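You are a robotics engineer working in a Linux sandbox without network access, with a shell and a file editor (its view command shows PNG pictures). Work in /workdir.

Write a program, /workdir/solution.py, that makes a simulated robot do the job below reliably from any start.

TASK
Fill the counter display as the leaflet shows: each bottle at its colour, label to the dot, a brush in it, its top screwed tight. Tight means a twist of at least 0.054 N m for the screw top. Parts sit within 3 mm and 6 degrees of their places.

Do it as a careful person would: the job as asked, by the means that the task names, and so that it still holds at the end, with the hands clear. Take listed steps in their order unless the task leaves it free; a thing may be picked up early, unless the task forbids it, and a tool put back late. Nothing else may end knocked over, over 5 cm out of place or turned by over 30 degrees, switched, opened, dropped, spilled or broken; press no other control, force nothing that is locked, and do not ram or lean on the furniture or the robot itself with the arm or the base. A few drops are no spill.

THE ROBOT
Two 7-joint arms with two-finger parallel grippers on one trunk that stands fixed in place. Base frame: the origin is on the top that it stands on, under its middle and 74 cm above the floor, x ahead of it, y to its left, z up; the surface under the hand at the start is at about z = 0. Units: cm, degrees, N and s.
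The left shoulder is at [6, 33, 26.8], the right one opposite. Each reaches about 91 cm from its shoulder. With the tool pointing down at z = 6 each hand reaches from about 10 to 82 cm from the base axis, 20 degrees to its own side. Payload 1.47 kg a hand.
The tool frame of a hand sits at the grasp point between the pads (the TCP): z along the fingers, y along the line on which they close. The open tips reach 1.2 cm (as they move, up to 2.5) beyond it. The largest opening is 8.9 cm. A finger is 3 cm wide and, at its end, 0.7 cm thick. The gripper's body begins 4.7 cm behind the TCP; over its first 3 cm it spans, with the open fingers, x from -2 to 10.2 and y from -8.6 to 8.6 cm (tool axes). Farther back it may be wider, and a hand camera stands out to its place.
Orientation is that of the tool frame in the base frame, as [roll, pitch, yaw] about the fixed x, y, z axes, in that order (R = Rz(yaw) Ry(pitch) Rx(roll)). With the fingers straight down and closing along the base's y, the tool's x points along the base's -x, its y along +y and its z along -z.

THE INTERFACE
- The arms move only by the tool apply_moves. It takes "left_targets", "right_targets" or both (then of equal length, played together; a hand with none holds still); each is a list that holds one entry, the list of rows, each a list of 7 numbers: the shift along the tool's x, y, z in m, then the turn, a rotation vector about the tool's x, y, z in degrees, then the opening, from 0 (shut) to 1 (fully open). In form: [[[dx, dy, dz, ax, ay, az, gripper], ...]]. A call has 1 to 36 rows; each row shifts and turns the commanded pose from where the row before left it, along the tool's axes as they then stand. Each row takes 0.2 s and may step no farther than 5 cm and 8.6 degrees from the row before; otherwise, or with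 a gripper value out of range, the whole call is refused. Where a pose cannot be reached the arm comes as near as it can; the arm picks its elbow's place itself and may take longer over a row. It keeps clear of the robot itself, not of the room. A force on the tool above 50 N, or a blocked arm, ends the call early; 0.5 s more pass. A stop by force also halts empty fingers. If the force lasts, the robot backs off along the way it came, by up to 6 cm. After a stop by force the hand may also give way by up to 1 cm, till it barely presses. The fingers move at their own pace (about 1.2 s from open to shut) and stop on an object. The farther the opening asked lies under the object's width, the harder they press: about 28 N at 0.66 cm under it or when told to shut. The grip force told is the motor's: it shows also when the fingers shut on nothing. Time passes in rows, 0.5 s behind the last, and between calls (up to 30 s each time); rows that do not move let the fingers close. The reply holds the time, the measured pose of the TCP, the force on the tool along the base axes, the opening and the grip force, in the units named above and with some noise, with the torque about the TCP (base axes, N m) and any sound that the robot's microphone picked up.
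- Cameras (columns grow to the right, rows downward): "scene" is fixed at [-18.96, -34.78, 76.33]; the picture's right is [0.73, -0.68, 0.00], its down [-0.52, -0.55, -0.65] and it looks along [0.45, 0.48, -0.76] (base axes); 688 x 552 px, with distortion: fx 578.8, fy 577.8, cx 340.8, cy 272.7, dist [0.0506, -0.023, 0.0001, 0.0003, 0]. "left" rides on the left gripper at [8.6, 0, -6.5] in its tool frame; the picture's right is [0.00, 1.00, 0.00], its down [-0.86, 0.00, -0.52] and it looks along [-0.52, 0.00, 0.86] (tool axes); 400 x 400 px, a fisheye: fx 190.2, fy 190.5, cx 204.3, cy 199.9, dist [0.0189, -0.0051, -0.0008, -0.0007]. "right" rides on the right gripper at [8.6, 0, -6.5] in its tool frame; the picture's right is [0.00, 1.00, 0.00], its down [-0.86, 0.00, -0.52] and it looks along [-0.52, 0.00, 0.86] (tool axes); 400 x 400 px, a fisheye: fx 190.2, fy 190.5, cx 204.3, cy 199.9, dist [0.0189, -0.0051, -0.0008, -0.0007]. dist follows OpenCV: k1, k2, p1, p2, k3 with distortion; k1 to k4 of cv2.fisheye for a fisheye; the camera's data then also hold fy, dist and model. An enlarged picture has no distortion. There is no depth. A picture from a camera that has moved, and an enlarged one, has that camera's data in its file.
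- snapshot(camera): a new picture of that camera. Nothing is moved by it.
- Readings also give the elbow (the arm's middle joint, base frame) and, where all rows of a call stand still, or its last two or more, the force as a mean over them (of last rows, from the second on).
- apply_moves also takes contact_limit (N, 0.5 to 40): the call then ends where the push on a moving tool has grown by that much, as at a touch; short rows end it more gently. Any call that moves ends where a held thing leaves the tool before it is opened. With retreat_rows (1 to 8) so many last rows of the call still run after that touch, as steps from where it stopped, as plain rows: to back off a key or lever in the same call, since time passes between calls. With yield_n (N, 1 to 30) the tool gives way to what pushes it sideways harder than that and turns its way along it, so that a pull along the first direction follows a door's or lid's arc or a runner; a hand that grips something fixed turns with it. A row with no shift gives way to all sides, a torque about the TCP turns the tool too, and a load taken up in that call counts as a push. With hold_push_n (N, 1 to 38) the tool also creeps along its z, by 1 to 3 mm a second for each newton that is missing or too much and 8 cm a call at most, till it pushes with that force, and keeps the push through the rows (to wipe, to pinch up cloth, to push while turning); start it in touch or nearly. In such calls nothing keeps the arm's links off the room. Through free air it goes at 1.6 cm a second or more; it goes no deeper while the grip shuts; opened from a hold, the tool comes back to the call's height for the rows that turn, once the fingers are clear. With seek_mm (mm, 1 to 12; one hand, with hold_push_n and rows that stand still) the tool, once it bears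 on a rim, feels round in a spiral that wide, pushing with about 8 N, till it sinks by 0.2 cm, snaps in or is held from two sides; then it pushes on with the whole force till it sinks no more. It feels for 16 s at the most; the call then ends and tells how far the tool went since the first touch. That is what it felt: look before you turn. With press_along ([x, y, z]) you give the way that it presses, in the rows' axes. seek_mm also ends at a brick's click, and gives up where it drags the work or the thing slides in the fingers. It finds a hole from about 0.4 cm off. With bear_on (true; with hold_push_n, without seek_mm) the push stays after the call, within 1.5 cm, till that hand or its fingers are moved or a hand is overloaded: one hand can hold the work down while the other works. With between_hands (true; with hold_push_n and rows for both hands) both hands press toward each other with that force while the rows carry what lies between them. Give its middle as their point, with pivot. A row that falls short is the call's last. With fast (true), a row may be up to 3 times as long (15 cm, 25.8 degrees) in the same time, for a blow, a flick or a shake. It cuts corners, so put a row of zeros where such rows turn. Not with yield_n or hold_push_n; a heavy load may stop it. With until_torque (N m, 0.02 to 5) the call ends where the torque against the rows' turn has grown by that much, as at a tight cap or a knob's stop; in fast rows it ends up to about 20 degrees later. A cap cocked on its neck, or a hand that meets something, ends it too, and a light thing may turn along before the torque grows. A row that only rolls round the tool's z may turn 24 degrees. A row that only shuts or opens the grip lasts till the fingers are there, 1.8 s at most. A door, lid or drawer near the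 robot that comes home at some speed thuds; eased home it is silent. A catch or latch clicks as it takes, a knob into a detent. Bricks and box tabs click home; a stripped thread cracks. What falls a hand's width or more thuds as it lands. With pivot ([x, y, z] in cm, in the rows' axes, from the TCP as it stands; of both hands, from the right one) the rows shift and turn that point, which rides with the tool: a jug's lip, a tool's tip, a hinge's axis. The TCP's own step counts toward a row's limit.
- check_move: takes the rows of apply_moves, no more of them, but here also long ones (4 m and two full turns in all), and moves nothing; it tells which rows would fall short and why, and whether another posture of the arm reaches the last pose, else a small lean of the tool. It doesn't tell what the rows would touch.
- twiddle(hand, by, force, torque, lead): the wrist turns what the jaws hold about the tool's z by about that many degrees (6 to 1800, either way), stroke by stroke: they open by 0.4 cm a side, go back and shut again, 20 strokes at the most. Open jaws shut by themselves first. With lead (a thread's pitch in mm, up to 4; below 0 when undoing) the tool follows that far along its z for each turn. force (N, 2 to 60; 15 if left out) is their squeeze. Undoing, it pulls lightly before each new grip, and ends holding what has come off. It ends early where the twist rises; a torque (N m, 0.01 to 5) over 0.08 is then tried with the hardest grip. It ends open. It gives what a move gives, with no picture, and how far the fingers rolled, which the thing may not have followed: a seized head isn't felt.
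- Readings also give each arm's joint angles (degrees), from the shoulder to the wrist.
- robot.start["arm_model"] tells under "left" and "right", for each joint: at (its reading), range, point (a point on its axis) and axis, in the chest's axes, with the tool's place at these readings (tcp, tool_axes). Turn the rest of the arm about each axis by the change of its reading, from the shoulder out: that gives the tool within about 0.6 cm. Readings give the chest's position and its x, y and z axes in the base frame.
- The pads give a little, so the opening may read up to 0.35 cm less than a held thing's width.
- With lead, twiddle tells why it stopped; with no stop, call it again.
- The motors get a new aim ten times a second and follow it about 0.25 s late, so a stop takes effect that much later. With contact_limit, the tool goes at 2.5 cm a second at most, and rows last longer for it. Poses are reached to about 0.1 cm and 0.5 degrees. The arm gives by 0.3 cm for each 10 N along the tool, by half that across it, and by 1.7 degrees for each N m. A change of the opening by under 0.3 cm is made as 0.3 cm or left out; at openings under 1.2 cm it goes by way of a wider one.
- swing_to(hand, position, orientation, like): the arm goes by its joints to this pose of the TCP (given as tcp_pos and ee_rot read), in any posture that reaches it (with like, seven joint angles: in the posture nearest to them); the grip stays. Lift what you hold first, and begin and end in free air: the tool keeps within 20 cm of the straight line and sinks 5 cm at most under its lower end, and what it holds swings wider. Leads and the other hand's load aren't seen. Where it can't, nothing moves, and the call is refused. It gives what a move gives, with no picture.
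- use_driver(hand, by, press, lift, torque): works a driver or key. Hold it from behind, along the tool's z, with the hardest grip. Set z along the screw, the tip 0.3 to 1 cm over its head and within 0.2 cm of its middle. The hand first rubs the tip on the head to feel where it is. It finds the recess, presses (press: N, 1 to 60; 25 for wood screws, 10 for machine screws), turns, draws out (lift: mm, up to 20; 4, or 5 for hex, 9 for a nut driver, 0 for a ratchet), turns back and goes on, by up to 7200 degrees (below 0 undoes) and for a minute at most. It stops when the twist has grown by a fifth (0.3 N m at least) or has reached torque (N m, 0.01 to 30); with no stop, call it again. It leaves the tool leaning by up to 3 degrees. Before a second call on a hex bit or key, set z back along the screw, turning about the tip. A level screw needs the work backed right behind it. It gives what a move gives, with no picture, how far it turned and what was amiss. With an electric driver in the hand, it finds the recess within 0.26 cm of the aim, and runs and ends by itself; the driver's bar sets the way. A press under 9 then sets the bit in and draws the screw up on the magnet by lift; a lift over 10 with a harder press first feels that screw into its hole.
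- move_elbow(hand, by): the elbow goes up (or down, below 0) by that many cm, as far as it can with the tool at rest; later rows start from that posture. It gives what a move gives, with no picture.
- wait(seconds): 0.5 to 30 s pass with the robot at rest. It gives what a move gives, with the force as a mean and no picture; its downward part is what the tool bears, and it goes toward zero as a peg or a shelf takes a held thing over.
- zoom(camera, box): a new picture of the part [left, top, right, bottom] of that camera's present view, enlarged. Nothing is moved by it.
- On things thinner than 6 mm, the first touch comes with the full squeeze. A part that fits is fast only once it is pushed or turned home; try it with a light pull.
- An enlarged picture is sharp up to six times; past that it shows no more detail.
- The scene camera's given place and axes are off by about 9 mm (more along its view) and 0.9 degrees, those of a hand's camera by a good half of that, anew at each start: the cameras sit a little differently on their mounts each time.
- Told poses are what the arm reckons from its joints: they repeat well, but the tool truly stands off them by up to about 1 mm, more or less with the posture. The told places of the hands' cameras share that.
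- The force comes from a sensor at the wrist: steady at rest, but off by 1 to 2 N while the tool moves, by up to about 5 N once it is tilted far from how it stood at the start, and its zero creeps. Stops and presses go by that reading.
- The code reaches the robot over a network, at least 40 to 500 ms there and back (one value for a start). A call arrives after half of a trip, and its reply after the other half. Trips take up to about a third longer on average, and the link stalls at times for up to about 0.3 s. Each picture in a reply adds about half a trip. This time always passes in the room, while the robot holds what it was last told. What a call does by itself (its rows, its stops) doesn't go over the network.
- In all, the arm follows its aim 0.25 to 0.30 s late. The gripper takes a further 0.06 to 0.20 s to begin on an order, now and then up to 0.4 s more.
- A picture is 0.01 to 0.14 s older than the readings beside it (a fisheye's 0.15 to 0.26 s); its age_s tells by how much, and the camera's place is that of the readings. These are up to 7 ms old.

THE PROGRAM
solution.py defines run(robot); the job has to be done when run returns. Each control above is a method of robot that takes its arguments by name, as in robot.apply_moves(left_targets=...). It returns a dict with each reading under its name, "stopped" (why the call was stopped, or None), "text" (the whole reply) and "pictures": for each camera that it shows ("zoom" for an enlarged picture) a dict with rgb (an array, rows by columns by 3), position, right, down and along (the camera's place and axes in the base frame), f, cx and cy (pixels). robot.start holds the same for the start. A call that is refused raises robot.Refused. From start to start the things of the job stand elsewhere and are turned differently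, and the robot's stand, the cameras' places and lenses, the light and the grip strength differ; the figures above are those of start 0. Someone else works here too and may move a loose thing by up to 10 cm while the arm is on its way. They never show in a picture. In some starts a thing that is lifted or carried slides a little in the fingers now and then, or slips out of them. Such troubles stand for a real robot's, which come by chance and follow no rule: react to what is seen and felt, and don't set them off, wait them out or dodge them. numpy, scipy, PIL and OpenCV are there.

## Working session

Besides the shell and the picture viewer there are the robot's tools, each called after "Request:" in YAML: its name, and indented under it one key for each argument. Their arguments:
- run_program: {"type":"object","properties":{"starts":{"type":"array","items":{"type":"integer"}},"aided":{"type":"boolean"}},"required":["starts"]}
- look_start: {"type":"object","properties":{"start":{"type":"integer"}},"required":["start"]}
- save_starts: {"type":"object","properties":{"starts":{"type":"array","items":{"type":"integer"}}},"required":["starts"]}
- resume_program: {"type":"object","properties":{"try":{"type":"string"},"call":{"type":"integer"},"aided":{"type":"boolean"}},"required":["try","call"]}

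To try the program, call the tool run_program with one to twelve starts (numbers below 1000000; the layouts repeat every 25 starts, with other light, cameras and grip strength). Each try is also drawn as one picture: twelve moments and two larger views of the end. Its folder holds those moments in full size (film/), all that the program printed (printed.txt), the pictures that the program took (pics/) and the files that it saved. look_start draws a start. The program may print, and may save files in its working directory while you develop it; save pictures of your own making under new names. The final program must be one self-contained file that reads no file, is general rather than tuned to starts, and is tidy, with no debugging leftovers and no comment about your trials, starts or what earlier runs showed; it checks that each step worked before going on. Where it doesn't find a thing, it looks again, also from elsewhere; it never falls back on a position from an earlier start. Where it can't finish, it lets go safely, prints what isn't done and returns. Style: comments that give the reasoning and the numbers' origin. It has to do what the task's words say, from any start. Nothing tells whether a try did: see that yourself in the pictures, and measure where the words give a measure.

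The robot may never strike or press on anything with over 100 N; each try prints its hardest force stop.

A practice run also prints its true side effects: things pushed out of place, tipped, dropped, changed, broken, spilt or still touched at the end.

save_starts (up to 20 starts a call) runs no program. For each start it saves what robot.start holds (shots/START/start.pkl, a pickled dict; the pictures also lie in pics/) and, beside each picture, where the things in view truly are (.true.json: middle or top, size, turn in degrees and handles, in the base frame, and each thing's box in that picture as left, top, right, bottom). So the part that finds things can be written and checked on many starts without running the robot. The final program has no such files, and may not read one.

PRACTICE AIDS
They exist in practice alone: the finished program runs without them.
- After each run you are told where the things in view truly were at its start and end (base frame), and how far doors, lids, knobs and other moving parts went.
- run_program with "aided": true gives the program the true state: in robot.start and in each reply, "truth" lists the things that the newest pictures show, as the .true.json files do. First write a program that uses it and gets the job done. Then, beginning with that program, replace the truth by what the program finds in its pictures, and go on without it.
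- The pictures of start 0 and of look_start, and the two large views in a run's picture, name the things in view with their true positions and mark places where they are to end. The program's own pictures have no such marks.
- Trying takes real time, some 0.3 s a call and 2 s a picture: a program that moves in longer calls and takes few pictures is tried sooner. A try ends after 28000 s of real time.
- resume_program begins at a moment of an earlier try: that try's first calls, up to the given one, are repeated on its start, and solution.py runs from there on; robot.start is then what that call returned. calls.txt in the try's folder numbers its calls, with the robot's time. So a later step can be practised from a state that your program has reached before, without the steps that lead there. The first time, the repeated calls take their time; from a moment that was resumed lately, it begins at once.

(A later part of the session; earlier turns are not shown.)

```bash
cd /workdir/src; cat 00_head.py 10_geometry.py 15_things.py 20_picture.py 25_fitting.py
```

```text
"""Fill the counter display: six bottles, their brushes, their tops, then the header card.

Units are cm, degrees, N and N m, in the base frame unless a name says otherwise.
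"""

import contextlib
import copy
import heapq
import itertools
from functools import cached_property

import cv2
import numpy as np
from scipy import ndimage
from scipy.optimize import least_squares, linear_sum_assignment
from scipy.spatial.transform import Rotation


class Trouble(Exception):
    """A step didn't go as planned; the job looks again and makes a new plan."""


class Refusal(Trouble):
    """The robot won't move as it is asked to; nothing has been touched."""


class Missing(Trouble):
    """A thing isn't where it was; it is likely to be near a place."""

    def __init__(self, thing, near):
        super().__init__(f"a {thing.kind} isn't where it was")
        self.thing, self.near = thing, near


# A fit may break down on a picture that doesn't show what it should; that is a trouble too.
SETBACKS = (Trouble, ValueError, IndexError, cv2.error)


# ======================================================================================
# Geometry
# ======================================================================================

UP = np.array([0.0, 0.0, 1.0])


def vec(*numbers):
    return np.array(numbers, float)


def norm(v):
    return np.linalg.norm(v, axis=-1)


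def unit(v):
    return v / np.maximum(norm(v), 1e-9)[..., None]


def wrap(degrees):
    return (degrees + 180.0) % 360.0 - 180.0


def heading(v):
    return float(np.degrees(np.arctan2(v[1], v[0])))


def level(yaw):
    """The level unit vector with this heading."""
    return vec(np.cos(np.radians(yaw)), np.sin(np.radians(yaw)), 0.0)


def rot(axis, degrees):
    """The turn about the x, y or z axis; an array of angles gives an array of matrices."""
    a = np.radians(degrees)
    k = "xyz".index(axis)
    i, j = (k + 1) % 3, (k + 2) % 3
    R = np.zeros(np.shape(a) + (3, 3))
    R[..., k, k] = 1.0
    R[..., i, i] = R[..., j, j] = np.cos(a)
    R[..., j, i] = np.sin(a)
    R[..., i, j] = -np.sin(a)
    return R


def turn(rotvec):
    return Rotation.from_rotvec(rotvec, degrees=True).as_matrix()


def rotvec(R):
    return Rotation.from_matrix(R).as_rotvec(degrees=True)


def tool_down(yaw, tilt=0.0, roll=0.0):
    """Fingers down, the camera's side toward the heading yaw.

    A positive tilt leans the tool about its closing line so that the camera rises.
    """
    return rot("z", yaw) @ np.diag([1.0, -1.0, -1.0]) @ rot("y", tilt) @ rot("x", roll)


class Pose:
    """A frame: its place p and its axes, the columns of R."""

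    def __init__(self, p=(0, 0, 0), R=None):
        self.p = np.array(p, float)
        self.R = np.eye(3) if R is None else np.array(R, float)

    def __matmul__(self, other):
        return Pose(self.at(other.p), self.R @ other.R)

    def inverse(self):
        return Pose(-self.p @ self.R, self.R.T)

    def at(self, points):
        return np.asarray(points, float) @ self.R.T + self.p

    def local(self, points):
        return (np.asarray(points, float) - self.p) @ self.R

    def shifted(self, by):
        return Pose(self.p + by, self.R)

    def raised(self, by):
        return self.shifted(UP * by)

    def toward(self, other, share):
        return Pose(self.p + share * (other.p - self.p),
                    self.R @ turn(share * rotvec(self.R.T @ other.R)))

    def gap(self, other):
        """The distance and the angle to another pose."""
        return float(norm(other.p - self.p)), float(norm(rotvec(self.R.T @ other.R)))

    @property
    def yaw(self):
        return heading(self.R[:, 0])

    @property
    def is_upright(self):
        return self.R[2, 2] > 0.9

    @property
    def is_inverted(self):
        return self.R[2, 2] < -0.9


def upright(p, yaw=0.0):
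    return Pose(p, rot("z", yaw))


def along_path(poses, step=2.5, angle=12.0):
    """The poses with others filled in, so that no step is longer than given."""
    out = [poses[0]]
    for a, b in zip(poses, poses[1:]):
        distance, turned = a.gap(b)
        n = int(max(1, np.ceil(distance / step), np.ceil(turned / angle)))
        out += [a.toward(b, (i + 1) / n) for i in range(n)]
    return out


def grid(*axes):
    """All points with these x, y and z values, indexed in that order."""
    return np.stack(np.meshgrid(*axes, indexing="ij"), axis=-1).astype(float)


def box_corners(size):
    return grid(*[(-side / 2, side / 2) for side in size]).reshape(-1, 3)


class Solids:
    """Boxes as (pose, size, rounding); the rounding of their upright edges makes cylinders."""

    def __init__(self, boxes):
        self.axes = np.hstack([pose.R for pose, _, _ in boxes])
        self.offset = np.hstack([pose.p @ pose.R for pose, _, _ in boxes])
        self.half = np.array([size for _, size, _ in boxes], float) / 2
        self.rounding = np.array([rounding for _, _, rounding in boxes], float)

    def distance(self, points):
        """From each point to the nearest box; negative inside one."""
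        local = points @ self.axes - self.offset
        d = np.abs(local.reshape(points.shape[:-1] + self.half.shape)) - self.half
        dx, dy, dz = d[..., 0] + self.rounding, d[..., 1] + self.rounding, d[..., 2]
        side = (np.sqrt(np.maximum(dx, 0) ** 2 + np.maximum(dy, 0) ** 2)
                + np.minimum(np.maximum(dx, dy), 0) - self.rounding)
        return (np.sqrt(np.maximum(side, 0) ** 2 + np.maximum(dz, 0) ** 2)
                + np.minimum(np.maximum(side, dz), 0)).min(axis=-1)


# ======================================================================================
# The things of the job. Their sizes were measured in enlarged pictures.
# ======================================================================================

# Each thing's frame has its origin under its middle and z along its upright axis. A
# bottle's label and the card's print face -y. The display's origin lies under the middle
# of its row of dots, which runs along x; the pockets and the slot lie behind it, at +y.
DISPLAY_TOP = 2.2
DOT_RADIUS = 0.9
DOTS = vec(*[(5.0 * (k - 2.5), 0.0, DISPLAY_TOP) for k in range(6)])
POCKETS = DOTS + (0.0, 3.2, -1.0)   # the middles of their floors
SLOT = vec(0.0, 7.42, 0.8)
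RACK_TOP = 5.0
RACK_HOLES = vec(*[(3.5 * i, 4.0 * j, 0.8) for i in (-1, 0, 1) for j in (-0.5, 0.5)])

BOTTLE_WIDTH, BOTTLE_DIAGONAL, BOTTLE_HEIGHT = 2.8, 3.55, 4.9
NECK_WIDTH, NECK_FROM = 1.3, 3.7
TOP_WIDTH, TOP_LENGTH = 1.9, 3.4
HEAD_WIDTH, BRUSH_LENGTH = 1.2, 5.2
CARD_LENGTH, CARD_THICKNESS, CARD_HEIGHT = 16.0, 0.2, 11.0
WIDTHS = {"bottle": BOTTLE_WIDTH, "top": TOP_WIDTH, "brush": HEAD_WIDTH, "card": CARD_THICKNESS}
LENGTHS = {"bottle": BOTTLE_HEIGHT, "top": TOP_LENGTH}
BLOCKS = ("display", "rack", "rest")

# Boxes as (middle, size, rounding of the upright edges).
SHAPES = {
    "display": [((0, 3.3, 1.1), (32, 10, DISPLAY_TOP), 0)],
    "rack": [((0, 0, 2.5), (11.5, 8, RACK_TOP), 0)],
    "rest": [((0, 0, 0.9), (18, 5, 1.8), 0)],
    "card": [((0, 0, 5.5), (CARD_LENGTH, CARD_THICKNESS, CARD_HEIGHT), 0)],
    "bottle": [((0, 0, 1.85), (BOTTLE_WIDTH, BOTTLE_WIDTH, 3.7), 0.3),
               ((0, 0, 4.3), (1.4, 1.4, 1.2), 0.7)],
    "brush": [((0, 0, 4.7), (HEAD_WIDTH, HEAD_WIDTH, 1.0), 0.6),
              ((0, 0, 2.1), (0.4, 0.4, 4.2), 0.2)],
    "top": [((0, 0, 1.7), (TOP_WIDTH, TOP_WIDTH, TOP_LENGTH), 0.95)],
}

# Balls (x, y, z, radius) that cover a thing while it is carried.
LOAD_BALLS = {
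    "card": [(x, 0, z, 1.0) for x in np.linspace(-7.3, 7.3, 7) for z in (0.8, 4, 7, 10.2)],
    "bottle": [(0, 0, 1.7, 2.3), (0, 0, 4.2, 0.9)],
    "brush": [(0, 0, z, 0.6) for z in (0.5, 2, 3.4, 4.7)],
    "top": [(0, 0, 1.0, 1.3), (0, 0, 2.4, 1.3)],
}


class Thing:
    def __init__(self, kind, pose, base=None):
        self.kind, self.pose = kind, pose
        self.base = base        # the rack, rest or display in which it sits
        self.home = None        # the number of its pocket, once it is in the display
        self.colour = None
        self.is_tight = False
        self.troubles = 0
        self.has_stayed = False     # it seemed to be gone, but a better view found it in place
        # How plainly each side shows its label or open end (see MARKS); NaN till it is seen.
        self.marks = np.full({"bottle": 4, "top": 2}.get(kind, 1), np.nan)

    @property
    def is_oriented(self):
        return self.marks[0] >= 1 or not np.isnan(self.marks[1:]).any()

    def boxes(self):
        return [(self.pose @ Pose(middle), size, rounding)
                for middle, size, rounding in SHAPES[self.kind]]

    @property
    def middle(self):
        return self.pose.at(SHAPES[self.kind][0][0])


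# ======================================================================================
# Pictures
# ======================================================================================

# A hand camera's told place and axes (right, down, along) in the tool frame.
CAMERA_PLACE = vec(8.6, 0.0, -6.5)
CAMERA_AXES = rot("y", -31.13) @ rot("z", 90.0)

# The tints (see Picture.tint) of the green table and of grey under the room's light.
TABLE_TINT, GREY_TINT = vec(0.21, 0.06), vec(0.03, 0.15)


class Mount:
    """How a camera really sits on its hand: its place, and its turn from the told axes."""

    def __init__(self):
        self.place, self.twist = CAMERA_PLACE.copy(), np.zeros(3)


class Picture:
    """A hand camera's picture, whole (a fisheye) or enlarged (a pinhole)."""

    def __init__(self, data, tool, mount):
        self.rgb, self.tool, self.mount = data["rgb"], tool, mount
        self.focal = vec(data["f"], data.get("fy", data["f"]))
        self.middle = vec(data["cx"], data["cy"])
        self.fisheye = data["dist"] if data.get("model") == "fisheye" else None
        u, _, vt = np.linalg.svd(vec(data["right"], data["down"], data["along"]).T)
        self.told_axes = u @ vt

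    @property
    def camera(self):
        """The camera's pose. The told axes have more digits than the tool's reading."""
        tool_axes = self.told_axes @ CAMERA_AXES.T
        return Pose(self.tool.p + tool_axes @ self.mount.place,
                    self.told_axes @ turn(self.mount.twist))

    def pixels(self, v):
        """The pixels at which directions in the camera's frame appear."""
        if self.fisheye is None:
            return v[..., :2] / np.maximum(v[..., 2:], 1e-3) * self.focal + self.middle
        side = np.hypot(v[..., 0], v[..., 1]) + 1e-9
        angle = np.minimum(np.arctan2(side, v[..., 2]), 1.6)
        bent = angle * np.polyval([*self.fisheye[::-1], 1.0], angle * angle)
        return v[..., :2] * (bent / side)[..., None] * self.focal + self.middle

    def project(self, points):
        return self.pixels(self.camera.local(points))

    def inside(self, pixels, border=1):
        size = vec(*self.rgb.shape[1::-1])
        return np.all((pixels >= border) & (pixels <= size - 1 - border), axis=-1)

    def read(self, image, pixels):
        """Interpolated values of an image of this picture's size; zero outside it."""
        flat = pixels.reshape(-1, 2).astype(np.float32)
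        padded = np.resize(flat, (len(flat) // 1024 + 1, 1024, 2))   # remap takes no long rows
        values = cv2.remap(image, padded, None, cv2.INTER_LINEAR)
        values = values.reshape((-1,) + image.shape[2:])[:len(flat)]
        return values.reshape(pixels.shape[:-1] + image.shape[2:])

    def sample(self, image, points):
        return self.read(image, self.project(points))

    def cover(self, pose, size):
        """The pixels that a box covers, as far as it lies before the camera."""
        points = pose.at(grid(*[np.linspace(-0.5, 0.5, 7)] * 3).reshape(-1, 3) * size)
        points = points[self.camera.local(points)[:, 2] > 3]
        mask = np.zeros(self.rgb.shape[:2], np.uint8)
        if len(points):
            cv2.fillConvexPoly(mask, cv2.convexHull(np.int32(self.project(points))), 1)
        return mask > 0

    @cached_property
    def logs(self):
        """Logarithms of the colours: their differences don't change with the light."""
        return np.log(cv2.GaussianBlur(self.rgb.astype(np.float32), (0, 0), 0.8) + 10)

    @cached_property
    def tint(self):
        """Per pixel, how green and how warm it is."""
        red, green, blue = cv2.split(self.logs)
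        return np.dstack([green - (red + blue) / 2, red - blue])

    @cached_property
    def table(self):
        """The table's tint and brightness here; each picture has a colour cast of its own."""
        tint, bright = self.tint[::3, ::3], self.logs[::3, ::3, 1]
        like = (norm((tint - TABLE_TINT) / (0.1, 0.4)) < 1) & (bright > 3.8)
        if like.mean() < 0.02:
            return TABLE_TINT, float(np.median(bright))
        return np.median(tint[like], axis=0), float(np.median(bright[like]))

    def unlike(self, tint):
        """0 on a ground of this tint, in light or shade, and 1 on other colours or grey."""
        off = norm((self.tint - tint) / (0.2, 0.5))
        return np.clip((off - 0.2) / 0.6, 0, 1).astype(np.float32)

    @cached_property
    def tinted(self):
        return self.unlike(self.table[0])

    @cached_property
    def apart(self):
        """As tinted, for whole pictures: a small green thing shows mainly by being dark."""
        bright, weight = self.logs[..., 1], self.bare + 1e-3
        around = cv2.GaussianBlur(bright * weight, (0, 0), 8) / cv2.GaussianBlur(weight, (0, 0), 8)
        return np.maximum(self.tinted, np.clip((np.abs(around - bright) - 0.15) / 0.35, 0, 1))

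    @cached_property
    def bare(self):
        """1 where the table's tint is seen for certain; dark pixels have no sure tint."""
        bare = (self.tinted < 0.4) & (self.logs[..., 1] > 3.5)
        return cv2.morphologyEx(np.uint8(bare), cv2.MORPH_OPEN, np.ones((3, 3))).astype(np.float32)

    @cached_property
    def wood(self):
        """1 well inside the warm tint of wood; the margin drops the leaflet's small prints."""
        green, warm = cv2.split(np.float32(self.tint - self.table[0] + TABLE_TINT))
        wood = (warm > 0.45) & (green < 0.17) & (self.logs[..., 1] > 3.6)
        wood = cv2.morphologyEx(np.uint8(wood), cv2.MORPH_OPEN, np.ones((11, 11)))
        return cv2.erode(wood, np.ones((5, 5))).astype(np.float32)

    @cached_property
    def white(self):
        """The weakest colour, as a share of the brightest white in the picture."""
        weakest = cv2.GaussianBlur(self.rgb.min(axis=2).astype(np.float32), (0, 0), 0.7)
        return weakest / max(np.percentile(weakest, 99.5), 1.0)


# ======================================================================================
# Fitting shapes to pictures: first a coarse search, then their outlines
# ======================================================================================

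def circle(radius, z, count=24):
    a = np.linspace(0, 2 * np.pi, count, endpoint=False)
    return np.c_[radius * np.cos(a), radius * np.sin(a), np.full(count, z)]


def patch(middle, half, pitch, z):
    """A level square of points about a middle."""
    steps = pitch * np.arange(-round(half / pitch), round(half / pitch) + 1)
    return grid(middle[0] + steps, middle[1] + steps, [z])[:, :, 0]


def correlate(values, weights):
    return cv2.filter2D(values.astype(np.float32), -1, weights.astype(np.float32),
                        borderType=cv2.BORDER_CONSTANT)


def contrast(inside, outside):
    """Weights that give the mean of one region less the mean of another."""
    return inside / inside.sum() - outside / outside.sum()


def within(local, middle, half):
    return np.all(np.abs(local[..., :2] - middle) <= half, axis=-1)


def best_place(points, scores, yaws, near=None, reach=None):
    """The best score and its pose, from scores(yaw) on a patch of points."""
    barred = 0.0 if near is None else 1e6 * (norm(points[..., :2] - near[:2]) > reach)
    best = (-np.inf, None)
    for yaw in yaws:
        score = scores(yaw) - barred
        i = np.unravel_index(score.argmax(), score.shape)
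        if score[i] > best[0]:
            best = (float(score[i]), upright(points[i] * (1, 1, 0), yaw))
    return best


def outline(picture, points, count=64):
    """Points spread along the outline of a convex shape, and its normals in the picture."""
    pixels = picture.project(points)
    ring = cv2.convexHull(pixels.astype(np.float32), returnPoints=False)[:, 0]
    sides = np.roll(pixels[ring], -1, axis=0) - pixels[ring]
    ends = np.cumsum(norm(sides))
    places = (np.arange(count) + 0.5) / count * ends[-1]
    i = np.searchsorted(ends, places)
    share = ((ends[i] - places) / norm(sides[i]))[:, None]
    return (share * points[ring[i]] + (1 - share) * points[np.roll(ring, -1)[i]],
            unit(sides[i, ::-1] * (1, -1)))


def slide_on_table(pose, change, about):
    """Shift a pose along x and y and, with a third number, turn it about the vertical."""
    turned = rot("z", np.degrees(change[2]) if len(change) > 2 else 0.0)
    return Pose(about + turned @ (pose.p - about) + (change[0], change[1], 0), turned @ pose.R)


def fit_outline(views, points, pose, freedoms=3, reaches=(0.4, 0.25, 0.15, 0.1), counts=None):
    """Move a convex shape until its outline lies where each view's image falls off.

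    views are pairs of a picture and an image of it that is high on the shape. Blur makes a
    shape look larger or smaller all round, so each view's outline may also grow.
    counts(picture, points, normals) may tell which parts of the outline are to be used.
    Gives the pose, the share of the outline that fits, and the growth.
    """
    for reach in reaches:
        about = pose.at(points.mean(axis=0))
        offsets = np.linspace(-reach, reach, 41)
        slopes, misses, strengths, whole = [], [], [], 0
        for index, (picture, image) in enumerate(views):
            edge, normals = outline(picture, pose.at(points))
            scale = picture.focal[0] / picture.camera.local(about)[2]    # pixels to the cm
            pixels = picture.project(edge)
            probes = pixels[:, None] + normals[:, None] * (offsets * scale)[:, None]
            apron = normals[:, None] * max(1.5, 0.04 * scale)
            fall = picture.read(image, probes - apron) - picture.read(image, probes + apron)
            used = counts(picture, edge, normals) if counts else np.full(len(edge), True)
            seen, whole = used & picture.inside(probes, 3).all(axis=1), whole + used.sum()
            fall *= 1 - 0.3 * (offsets / reach) ** 2
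            peak = np.maximum(fall - 0.7 * fall.max(axis=1, keepdims=True), 0) + 1e-9
            peak[np.abs(offsets - offsets[fall.argmax(axis=1), None]) > 0.08] = 0
            misses.append((peak @ offsets / peak.sum(axis=1))[seen])
            strengths.append(fall.max(axis=1)[seen])
            nudged = [slide_on_table(pose, change, about).at(pose.local(edge))
                      for change in 0.01 * np.eye(freedoms)]
            slope = [np.sum((picture.project(p) - pixels) * normals, axis=1) / (0.01 * scale)
                     for p in nudged]
            growth = np.tile(np.arange(len(views)) == index, (len(edge), 1))
            slopes.append(np.c_[np.transpose(slope), growth][seen])
        slopes, misses, strengths = map(np.concatenate, (slopes, misses, strengths))
        sharp = strengths > 0.12
        if sharp.sum() < 12:
            return pose, 0.0, 0.0
        weights = sharp * np.minimum(strengths, 0.4) / 0.4
        damping = np.diag([0.05] * freedoms + [3.0] * len(views))
        left = misses * 0
        for _ in range(5):
            robust = weights / (1 + (left / (0.2 * reach)) ** 2)
            change = np.linalg.solve(slopes.T * robust @ slopes + damping,
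                                     slopes.T @ (robust * misses))
            left = misses - slopes @ change
        pose = slide_on_table(pose, change[:freedoms], about)
    fitting = np.sum(sharp & (np.abs(left) < 0.6 * reach))
    return pose, fitting / max(len(sharp), 0.62 * whole), float(change[freedoms:].mean())
```

```bash
cd /workdir/src; cat 30_arm.py 40_hand.py
```

```text
# ======================================================================================
# The arms' shape and reach
# ======================================================================================

# The joints' axes and the links' lengths of arm_model with all joints at zero. The left
# arm is the mirror image of the right one.
JOINT_AXES = "zyzyzyz"
UPPER_ARM = vec(5.25, 0, 29.3)
FOREARM = vec(-7.75, 0, 34.25)
WRIST_TO_TCP = vec(-7.6, 0, 24.68)
TOOL_AT_ZERO = np.diag([-1.0, -1.0, 1.0])
FULL_OPENING = 8.88

# Balls (x, y, z, radius) that cover the links, read off side views of the arm. Links 1
# to 3 count from the shoulder, link 4 from the elbow, links 5 and 6 from the wrist.
LINK_BALLS = {
    1: [(0.9, 0, -7.5, 4.8), (-0.2, -0.4, 0.2, 5.8), (1.9, -2.1, -0.2, 3.8)],
    2: [(0, 8.5, 0, 4.7), (0, 8.5, 7, 4.3), (0, 4, 12, 4.7), (0, 0, 16, 4.6)],
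    3: [(1, 1.5, 22, 4.5), (5.25, 5, 29.3, 4.3), (5.25, -1, 29.3, 4.3)],
    4: [(0, -7.5, 0, 4.4), (-4.5, -6, 5.5, 4.3), (-7.75, -1, 11, 4.4)],
    5: [(0, 0, -16, 4.0), (0, -2.5, -11, 3.8), (0, -6, -5.5, 3.2), (0, -5.5, 0, 3.8)],
    6: [(0, 0, 0, 3.9), (-7.6, 0, -0.8, 3.9), (-4, 0, 2.5, 3.9), (-7.6, 0, 5, 3.9)],
}
BALL_LINK = np.array([link for link, balls in LINK_BALLS.items() for _ in balls])
BALLS = np.array([ball for balls in LINK_BALLS.values() for ball in balls], float)

# The robot keeps clear of itself as if its parts were thicker by a guard, which was
# measured with check_move. Most parts have the same one.
GUARD = 0.8

# Balls (x, y, z, radius, guard) for the gripper's body, its camera and the box on its back.
BODY_BALLS = np.array(
    [(0, y, -6.6, 2.5, 0.9) for y in (-3, 0, 3)] + [(0, y, -10, 3.2, 0.9) for y in (-2.2, 2.2)]
    + [(0, y, -14.5, 3.9, 0.3) for y in (-1, 1)]
    + [(9.3, 0, -8.1, 2.3, 0), (5.5, 0, -11.3, 1.2, 0), (-4.5, 0, -10, 2.3, 0)], float)
FINGER_BALLS = 28   # so many of hand_balls() belong to the fingers


def tip_reach(opening):
    """How far the tips stand beyond the TCP: they swing on links of 5.5 cm."""
    return np.sqrt(5.5 ** 2 - (opening / 2 - 0.85) ** 2) - 3.0


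def hand_balls(opening):
    """Balls that cover the hand: pads (3.1 by 0.7 cm), the bars behind them, the links."""
    tip, y = tip_reach(opening), opening / 2
    finger = [(x, y + 0.35, tip - back, 0.36, GUARD)
              for x in (-1.2, 0, 1.2) for back in (0.36, 1.7, 3.2)]
    finger += [(0, y + 0.7, tip - 1.6, 0.8, 0.9), (0, y + 0.7, tip - 3.0, 0.8, 0.9),
               (0, y + 1.2, tip - 4.6, 1.5, 0.6), (0, y + 3.0, tip - 5.9, 1.0, 0.4),
               (0, 5.0 + 0.62 * y, -3.6 - 0.7 * y, 1.0, 0.4)]
    finger = np.array(finger, float)
    return np.vstack([finger, finger * (1, -1, 1, 1, 1), BODY_BALLS])


def with_load(balls, kind, hold):
    """The hand's balls and those of a thing that it holds."""
    load = vec(*LOAD_BALLS[kind])
    return np.vstack([balls, np.c_[hold.at(load[:, :3]), load[:, 3], np.full(len(load), GUARD)]])


class Kinematics:
    """Forward and inverse kinematics of one arm, on arrays of postures in degrees."""

    def __init__(self, start, side):
        model = start["arm_model"][side]
        self.shoulder = vec(*start["chest position"]) + model["point"][0]
        self.range = np.array(model["range"], float)
        self.mirror = np.diag([1.0, -1.0 if side == "left" else 1.0, 1.0])

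    def chain(self, q):
        """Each link's origin and axes, and the TCP, for a right arm at the origin."""
        R, origin, links = np.eye(3), np.zeros((len(q), 3)), []
        for joint, axis in enumerate(JOINT_AXES):
            if joint in (3, 4, 6):
                origin = origin + R @ {3: UPPER_ARM, 4: FOREARM, 6: WRIST_TO_TCP}[joint]
            R = R @ rot(axis, q[:, joint])
            links.append((origin, R))
        return links

    def forward(self, q):
        """The TCP's places, the tool's axes and the middles of the links' balls."""
        links = self.chain(q)
        middles = [origin[:, None] + BALLS[BALL_LINK == link, :3] @ R.swapaxes(1, 2)
                   for link, (origin, R) in enumerate(links, start=1)]
        tcp, R = links[-1]
        return (tcp @ self.mirror + self.shoulder,
                self.mirror @ R @ TOOL_AT_ZERO @ self.mirror,
                np.concatenate(middles, axis=1) @ self.mirror + self.shoulder)

    def pose(self, q):
        p, R, _ = self.forward(q[None])
        return Pose(p[0], R[0])

    def follow(self, q, pose, rounds=3):
        """Where postures go for a pose nearby: the robot takes the least joint motion.

        Those that don't get there come back as NaN.
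        """
        p = (pose.p - self.shoulder) @ self.mirror
        R7 = self.mirror @ pose.R @ self.mirror @ TOOL_AT_ZERO
        for _ in range(rounds):
            links = self.chain(q)
            tcp, R = links[-1]
            axes = np.stack([R[:, :, "xyz".index(axis)]
                             for axis, (_, R) in zip(JOINT_AXES, links)], axis=1)
            arms = tcp[:, None] - np.stack([origin for origin, _ in links], axis=1)
            J = np.concatenate([np.cross(axes, arms), 30 * axes], axis=2)   # 30 cm a radian
            error = np.hstack([p - tcp, 15 * np.cross(R, R7[None], axis=1).sum(axis=2)])
            weights = np.linalg.solve(J.swapaxes(1, 2) @ J + 0.1 * np.eye(6), error[..., None])
            q = q + np.degrees(J @ weights)[..., 0]
        return np.where(norm(error)[:, None] < 0.3, q, np.nan)

    def inverse(self, pose):
        """Postures for a pose, always in the same order; NaN where one doesn't exist.

        The spare joint is spent on the side of the tool to which the wrist stands off.
        That fixes the wrist and so the elbow's angle; the forearm has to be square to
        the sixth axis, which leaves two swivels, each with two shoulder postures.
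        """
        p = self.mirror @ (pose.p - self.shoulder)
        R7 = self.mirror @ pose.R @ self.mirror @ TOOL_AT_ZERO
        q7 = wrap(np.arange(0.0, 360.0, 6.0) - heading(-p @ R7))
        R6 = R7 @ rot("z", -q7)
        wrist = p - R6 @ WRIST_TO_TCP
        a, b = norm(UPPER_ARM), norm(FOREARM)
        with np.errstate(invalid="ignore"):
            q4 = np.degrees(np.arccos(UPPER_ARM @ FOREARM / (a * b))
                            + np.arccos((norm(wrist) ** 2 - a * a - b * b) / (2 * a * b)))
            bend = rot("y", q4)
            line0 = unit(UPPER_ARM + bend @ FOREARM)
            across0 = np.cross([0.0, 1.0, 0.0], line0)
            line, axis6 = unit(wrist), R6[:, :, 1]
            lean = np.sum(line * axis6, axis=1)
            square = axis6 - lean[:, None] * line
            share = (-lean * np.sum(bend[:, :, 2] * line0, axis=1)
                     / (np.sum(bend[:, :, 2] * across0, axis=1) * norm(square)))[:, None]
            rest = np.sqrt(1 - share ** 2) * np.cross(unit(square), line)
        frame0 = np.stack([line0, across0, np.cross(line0, across0)], axis=1)
        postures = []
        for across in (share * unit(square) + rest, share * unit(square) - rest):
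            R3 = np.stack([line, across, np.cross(line, across)], axis=2) @ frame0
            R56 = (R3 @ bend).swapaxes(1, 2) @ R6
            q5 = np.degrees(np.arctan2(-R56[:, 0, 1], R56[:, 1, 1]))
            q6 = wrap(np.degrees(np.arctan2(-R56[:, 2, 0], R56[:, 2, 2])) - 40) + 40
            for s in (1, -1):
                q1 = np.degrees(np.arctan2(s * R3[:, 1, 2], s * R3[:, 0, 2]))
                q2 = s * np.degrees(np.arccos(np.clip(R3[:, 2, 2], -1, 1)))
                q3 = np.degrees(np.arctan2(s * R3[:, 2, 1], -s * R3[:, 2, 0]))
                postures.append(np.stack([q1, q2, q3, q4, q5, q6, q7], axis=1))
        return np.concatenate(postures)

    def slack(self, q):
        """Degrees left to the nearest joint limit; negative for a posture that is NaN."""
        left = np.minimum(q - self.range[:, 0], self.range[:, 1] - q)
        return np.nan_to_num(left, nan=-1.0).min(axis=-1)


# ======================================================================================
# Moving a hand and looking with it
# ======================================================================================

class Link:
    """The robot's controls, with its newest readings."""

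    def __init__(self, robot):
        self.robot, self.readings = robot, robot.start

    def call(self, control, **arguments):
        try:
            reply = getattr(self.robot, control)(**arguments)
        except self.robot.Refused as refusal:
            raise Refusal(str(refusal)) from refusal
        if "left_tcp_pos" in reply:
            self.readings = reply
        return reply


class Hand:
    def __init__(self, link, side):
        self.link, self.side = link, side
        self.arm = Kinematics(link.readings, side)
        self.mount = Mount()
        self.lens = link.readings["pictures"][side]
        self.aim = self.pose    # the commanded pose, from which rows count
        self.asked = min(self.opening, FULL_OPENING)
        self.load = None        # the thing that it holds
        self.hold = None        # that thing's pose in the tool frame
        self.width = 0.0        # and its width between the pads
        self.has_missed = False     # the load didn't go in with this hold
        self.failed_postures = []

    def reading(self, name):
        return np.array(self.link.readings[f"{self.side}_{name}"], float)

    @property
    def pose(self):
        turned = Rotation.from_euler("xyz", self.reading("ee_rot"), degrees=True)
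        return Pose(self.reading("tcp_pos"), turned.as_matrix())

    @property
    def posture(self):
        return self.reading("joint angles")

    @property
    def opening(self):
        return float(self.reading("gripper_width"))

    @property
    def is_empty(self):
        """The fingers are told to shut 0.8 cm under the width; the pads give by half that."""
        return self.opening < self.asked + min(0.35, 0.4 * self.width)

    def check_load(self):
        if self.load is not None and self.is_empty:
            thing, self.load = self.load, None
            raise Missing(thing, self.pose.p)

    def rows(self, path):
        return [[*(a.local(b.p) / 100).tolist(), *rotvec(a.R.T @ b.R).tolist(),
                 self.asked / FULL_OPENING] for a, b in zip(path, path[1:])]

    def move(self, *poses, step=4.0, angle=8.0, rest=1, **limits):
        """Go straight through the poses and rest some rows. Tells if a limit stopped it."""
        path = along_path([self.aim, *poses], step, angle) + [poses[-1]] * rest
        for first in range(0, len(path) - 1, 36):
            part = path[first:first + 37]
            targets = {f"{self.side}_targets": [self.rows(part)]}
            stopped = self.link.call("apply_moves", **targets, **limits)["stopped"]
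            self.aim = part[-1]
            if stopped:
                # After a stop the commanded pose lies on the path, as far as the tool got.
                here = self.pose
                self.aim = min(along_path(part, 0.02, 0.25),
                               key=lambda p: norm(vec(*p.gap(here)) * (1, 0.1)))
            distance, turned = self.aim.gap(self.pose)
            # The commanded pose isn't told and drifts from the sum of the rows, while the
            # measured one sticks some 0.03 cm off it: halfway between them is the best guess.
            astray = distance > 0.6 or turned > 3.0
            self.aim = self.aim.toward(self.pose, 1.0 if astray else 0.5)
            self.check_load()
            if stopped:
                return stopped
            if astray:
                self.failed_postures.append(self.posture)
                raise Trouble(f"the {self.side} hand fell short by {distance:.1f} cm")
        return None

    def reaches(self, *poses):
        """Ask the robot whether it would get through these poses: it keeps clear of itself."""
        rows = self.rows(along_path([self.aim, *poses], 2.0, 20.0))
        reply = self.link.call("check_move", **{f"{self.side}_targets": [rows]})
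        return "fall short" not in reply["text"]

    def check_reach(self, *poses):
        if not self.reaches(*poses):
            self.failed_postures.append(self.posture)
            raise Refusal(f"the {self.side} arm would fall short from this posture")

    def press(self, force, **seek):
        """Push straight down for a moment; with seek_mm, feel round till the load sinks."""
        targets = {f"{self.side}_targets": [self.rows([self.aim] * 9)]}
        self.link.call("apply_moves", **targets, hold_push_n=force, **seek,
                       press_along=(-UP @ self.aim.R).tolist())
        self.aim = self.pose

    def grip(self, opening):
        self.asked = float(np.clip(opening, 0.0, FULL_OPENING))
        targets = {f"{self.side}_targets": [self.rows([self.aim, self.aim])]}
        self.link.call("apply_moves", **targets)

    def swing(self, posture, pose=None):
        """Go by the joints to a posture; its pose may be given more exactly."""
        pose = pose or self.arm.pose(posture)
        angles = Rotation.from_matrix(pose.R).as_euler("xyz", degrees=True)
        reply = self.link.call("swing_to", hand=self.side, position=pose.p.tolist(),
                               orientation=angles.tolist(), like=posture.tolist())
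        distance, turned = pose.gap(self.pose)
        astray = reply["stopped"] or distance > 1.0 or turned > 4.0
        self.aim = self.pose if astray else pose
        self.check_load()
        if astray:
            raise Trouble(f"the {self.side} arm's swing ended early: {reply['stopped']}")

    def snapshot(self):
        data = self.link.call("snapshot", camera=self.side)["pictures"][self.side]
        return Picture(data, self.pose, self.mount)

    def zoom(self, point, radius):
        """An enlarged picture of a ball about a point, or None if that is out of view."""
        direction = Pose(self.pose.at(self.mount.place), self.pose.R @ CAMERA_AXES).local(point)
        whole = Picture(self.lens, self.pose, self.mount)
        middle, size = whole.pixels(direction), min(whole.rgb.shape[:2])
        if not whole.inside(middle, 20):
            return None
        # Enlarging more than six times shows no more detail.
        half = np.clip(whole.focal[0] * np.arctan(radius / norm(direction)), size / 12, size / 3)
        middle = np.clip(middle, half, size - half)
        box = [int(round(v)) for v in (*(middle - half), *(middle + half))]
        data = self.link.call("zoom", camera=self.side, box=box)["pictures"]["zoom"]
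        return Picture(data, self.pose, self.mount)
```

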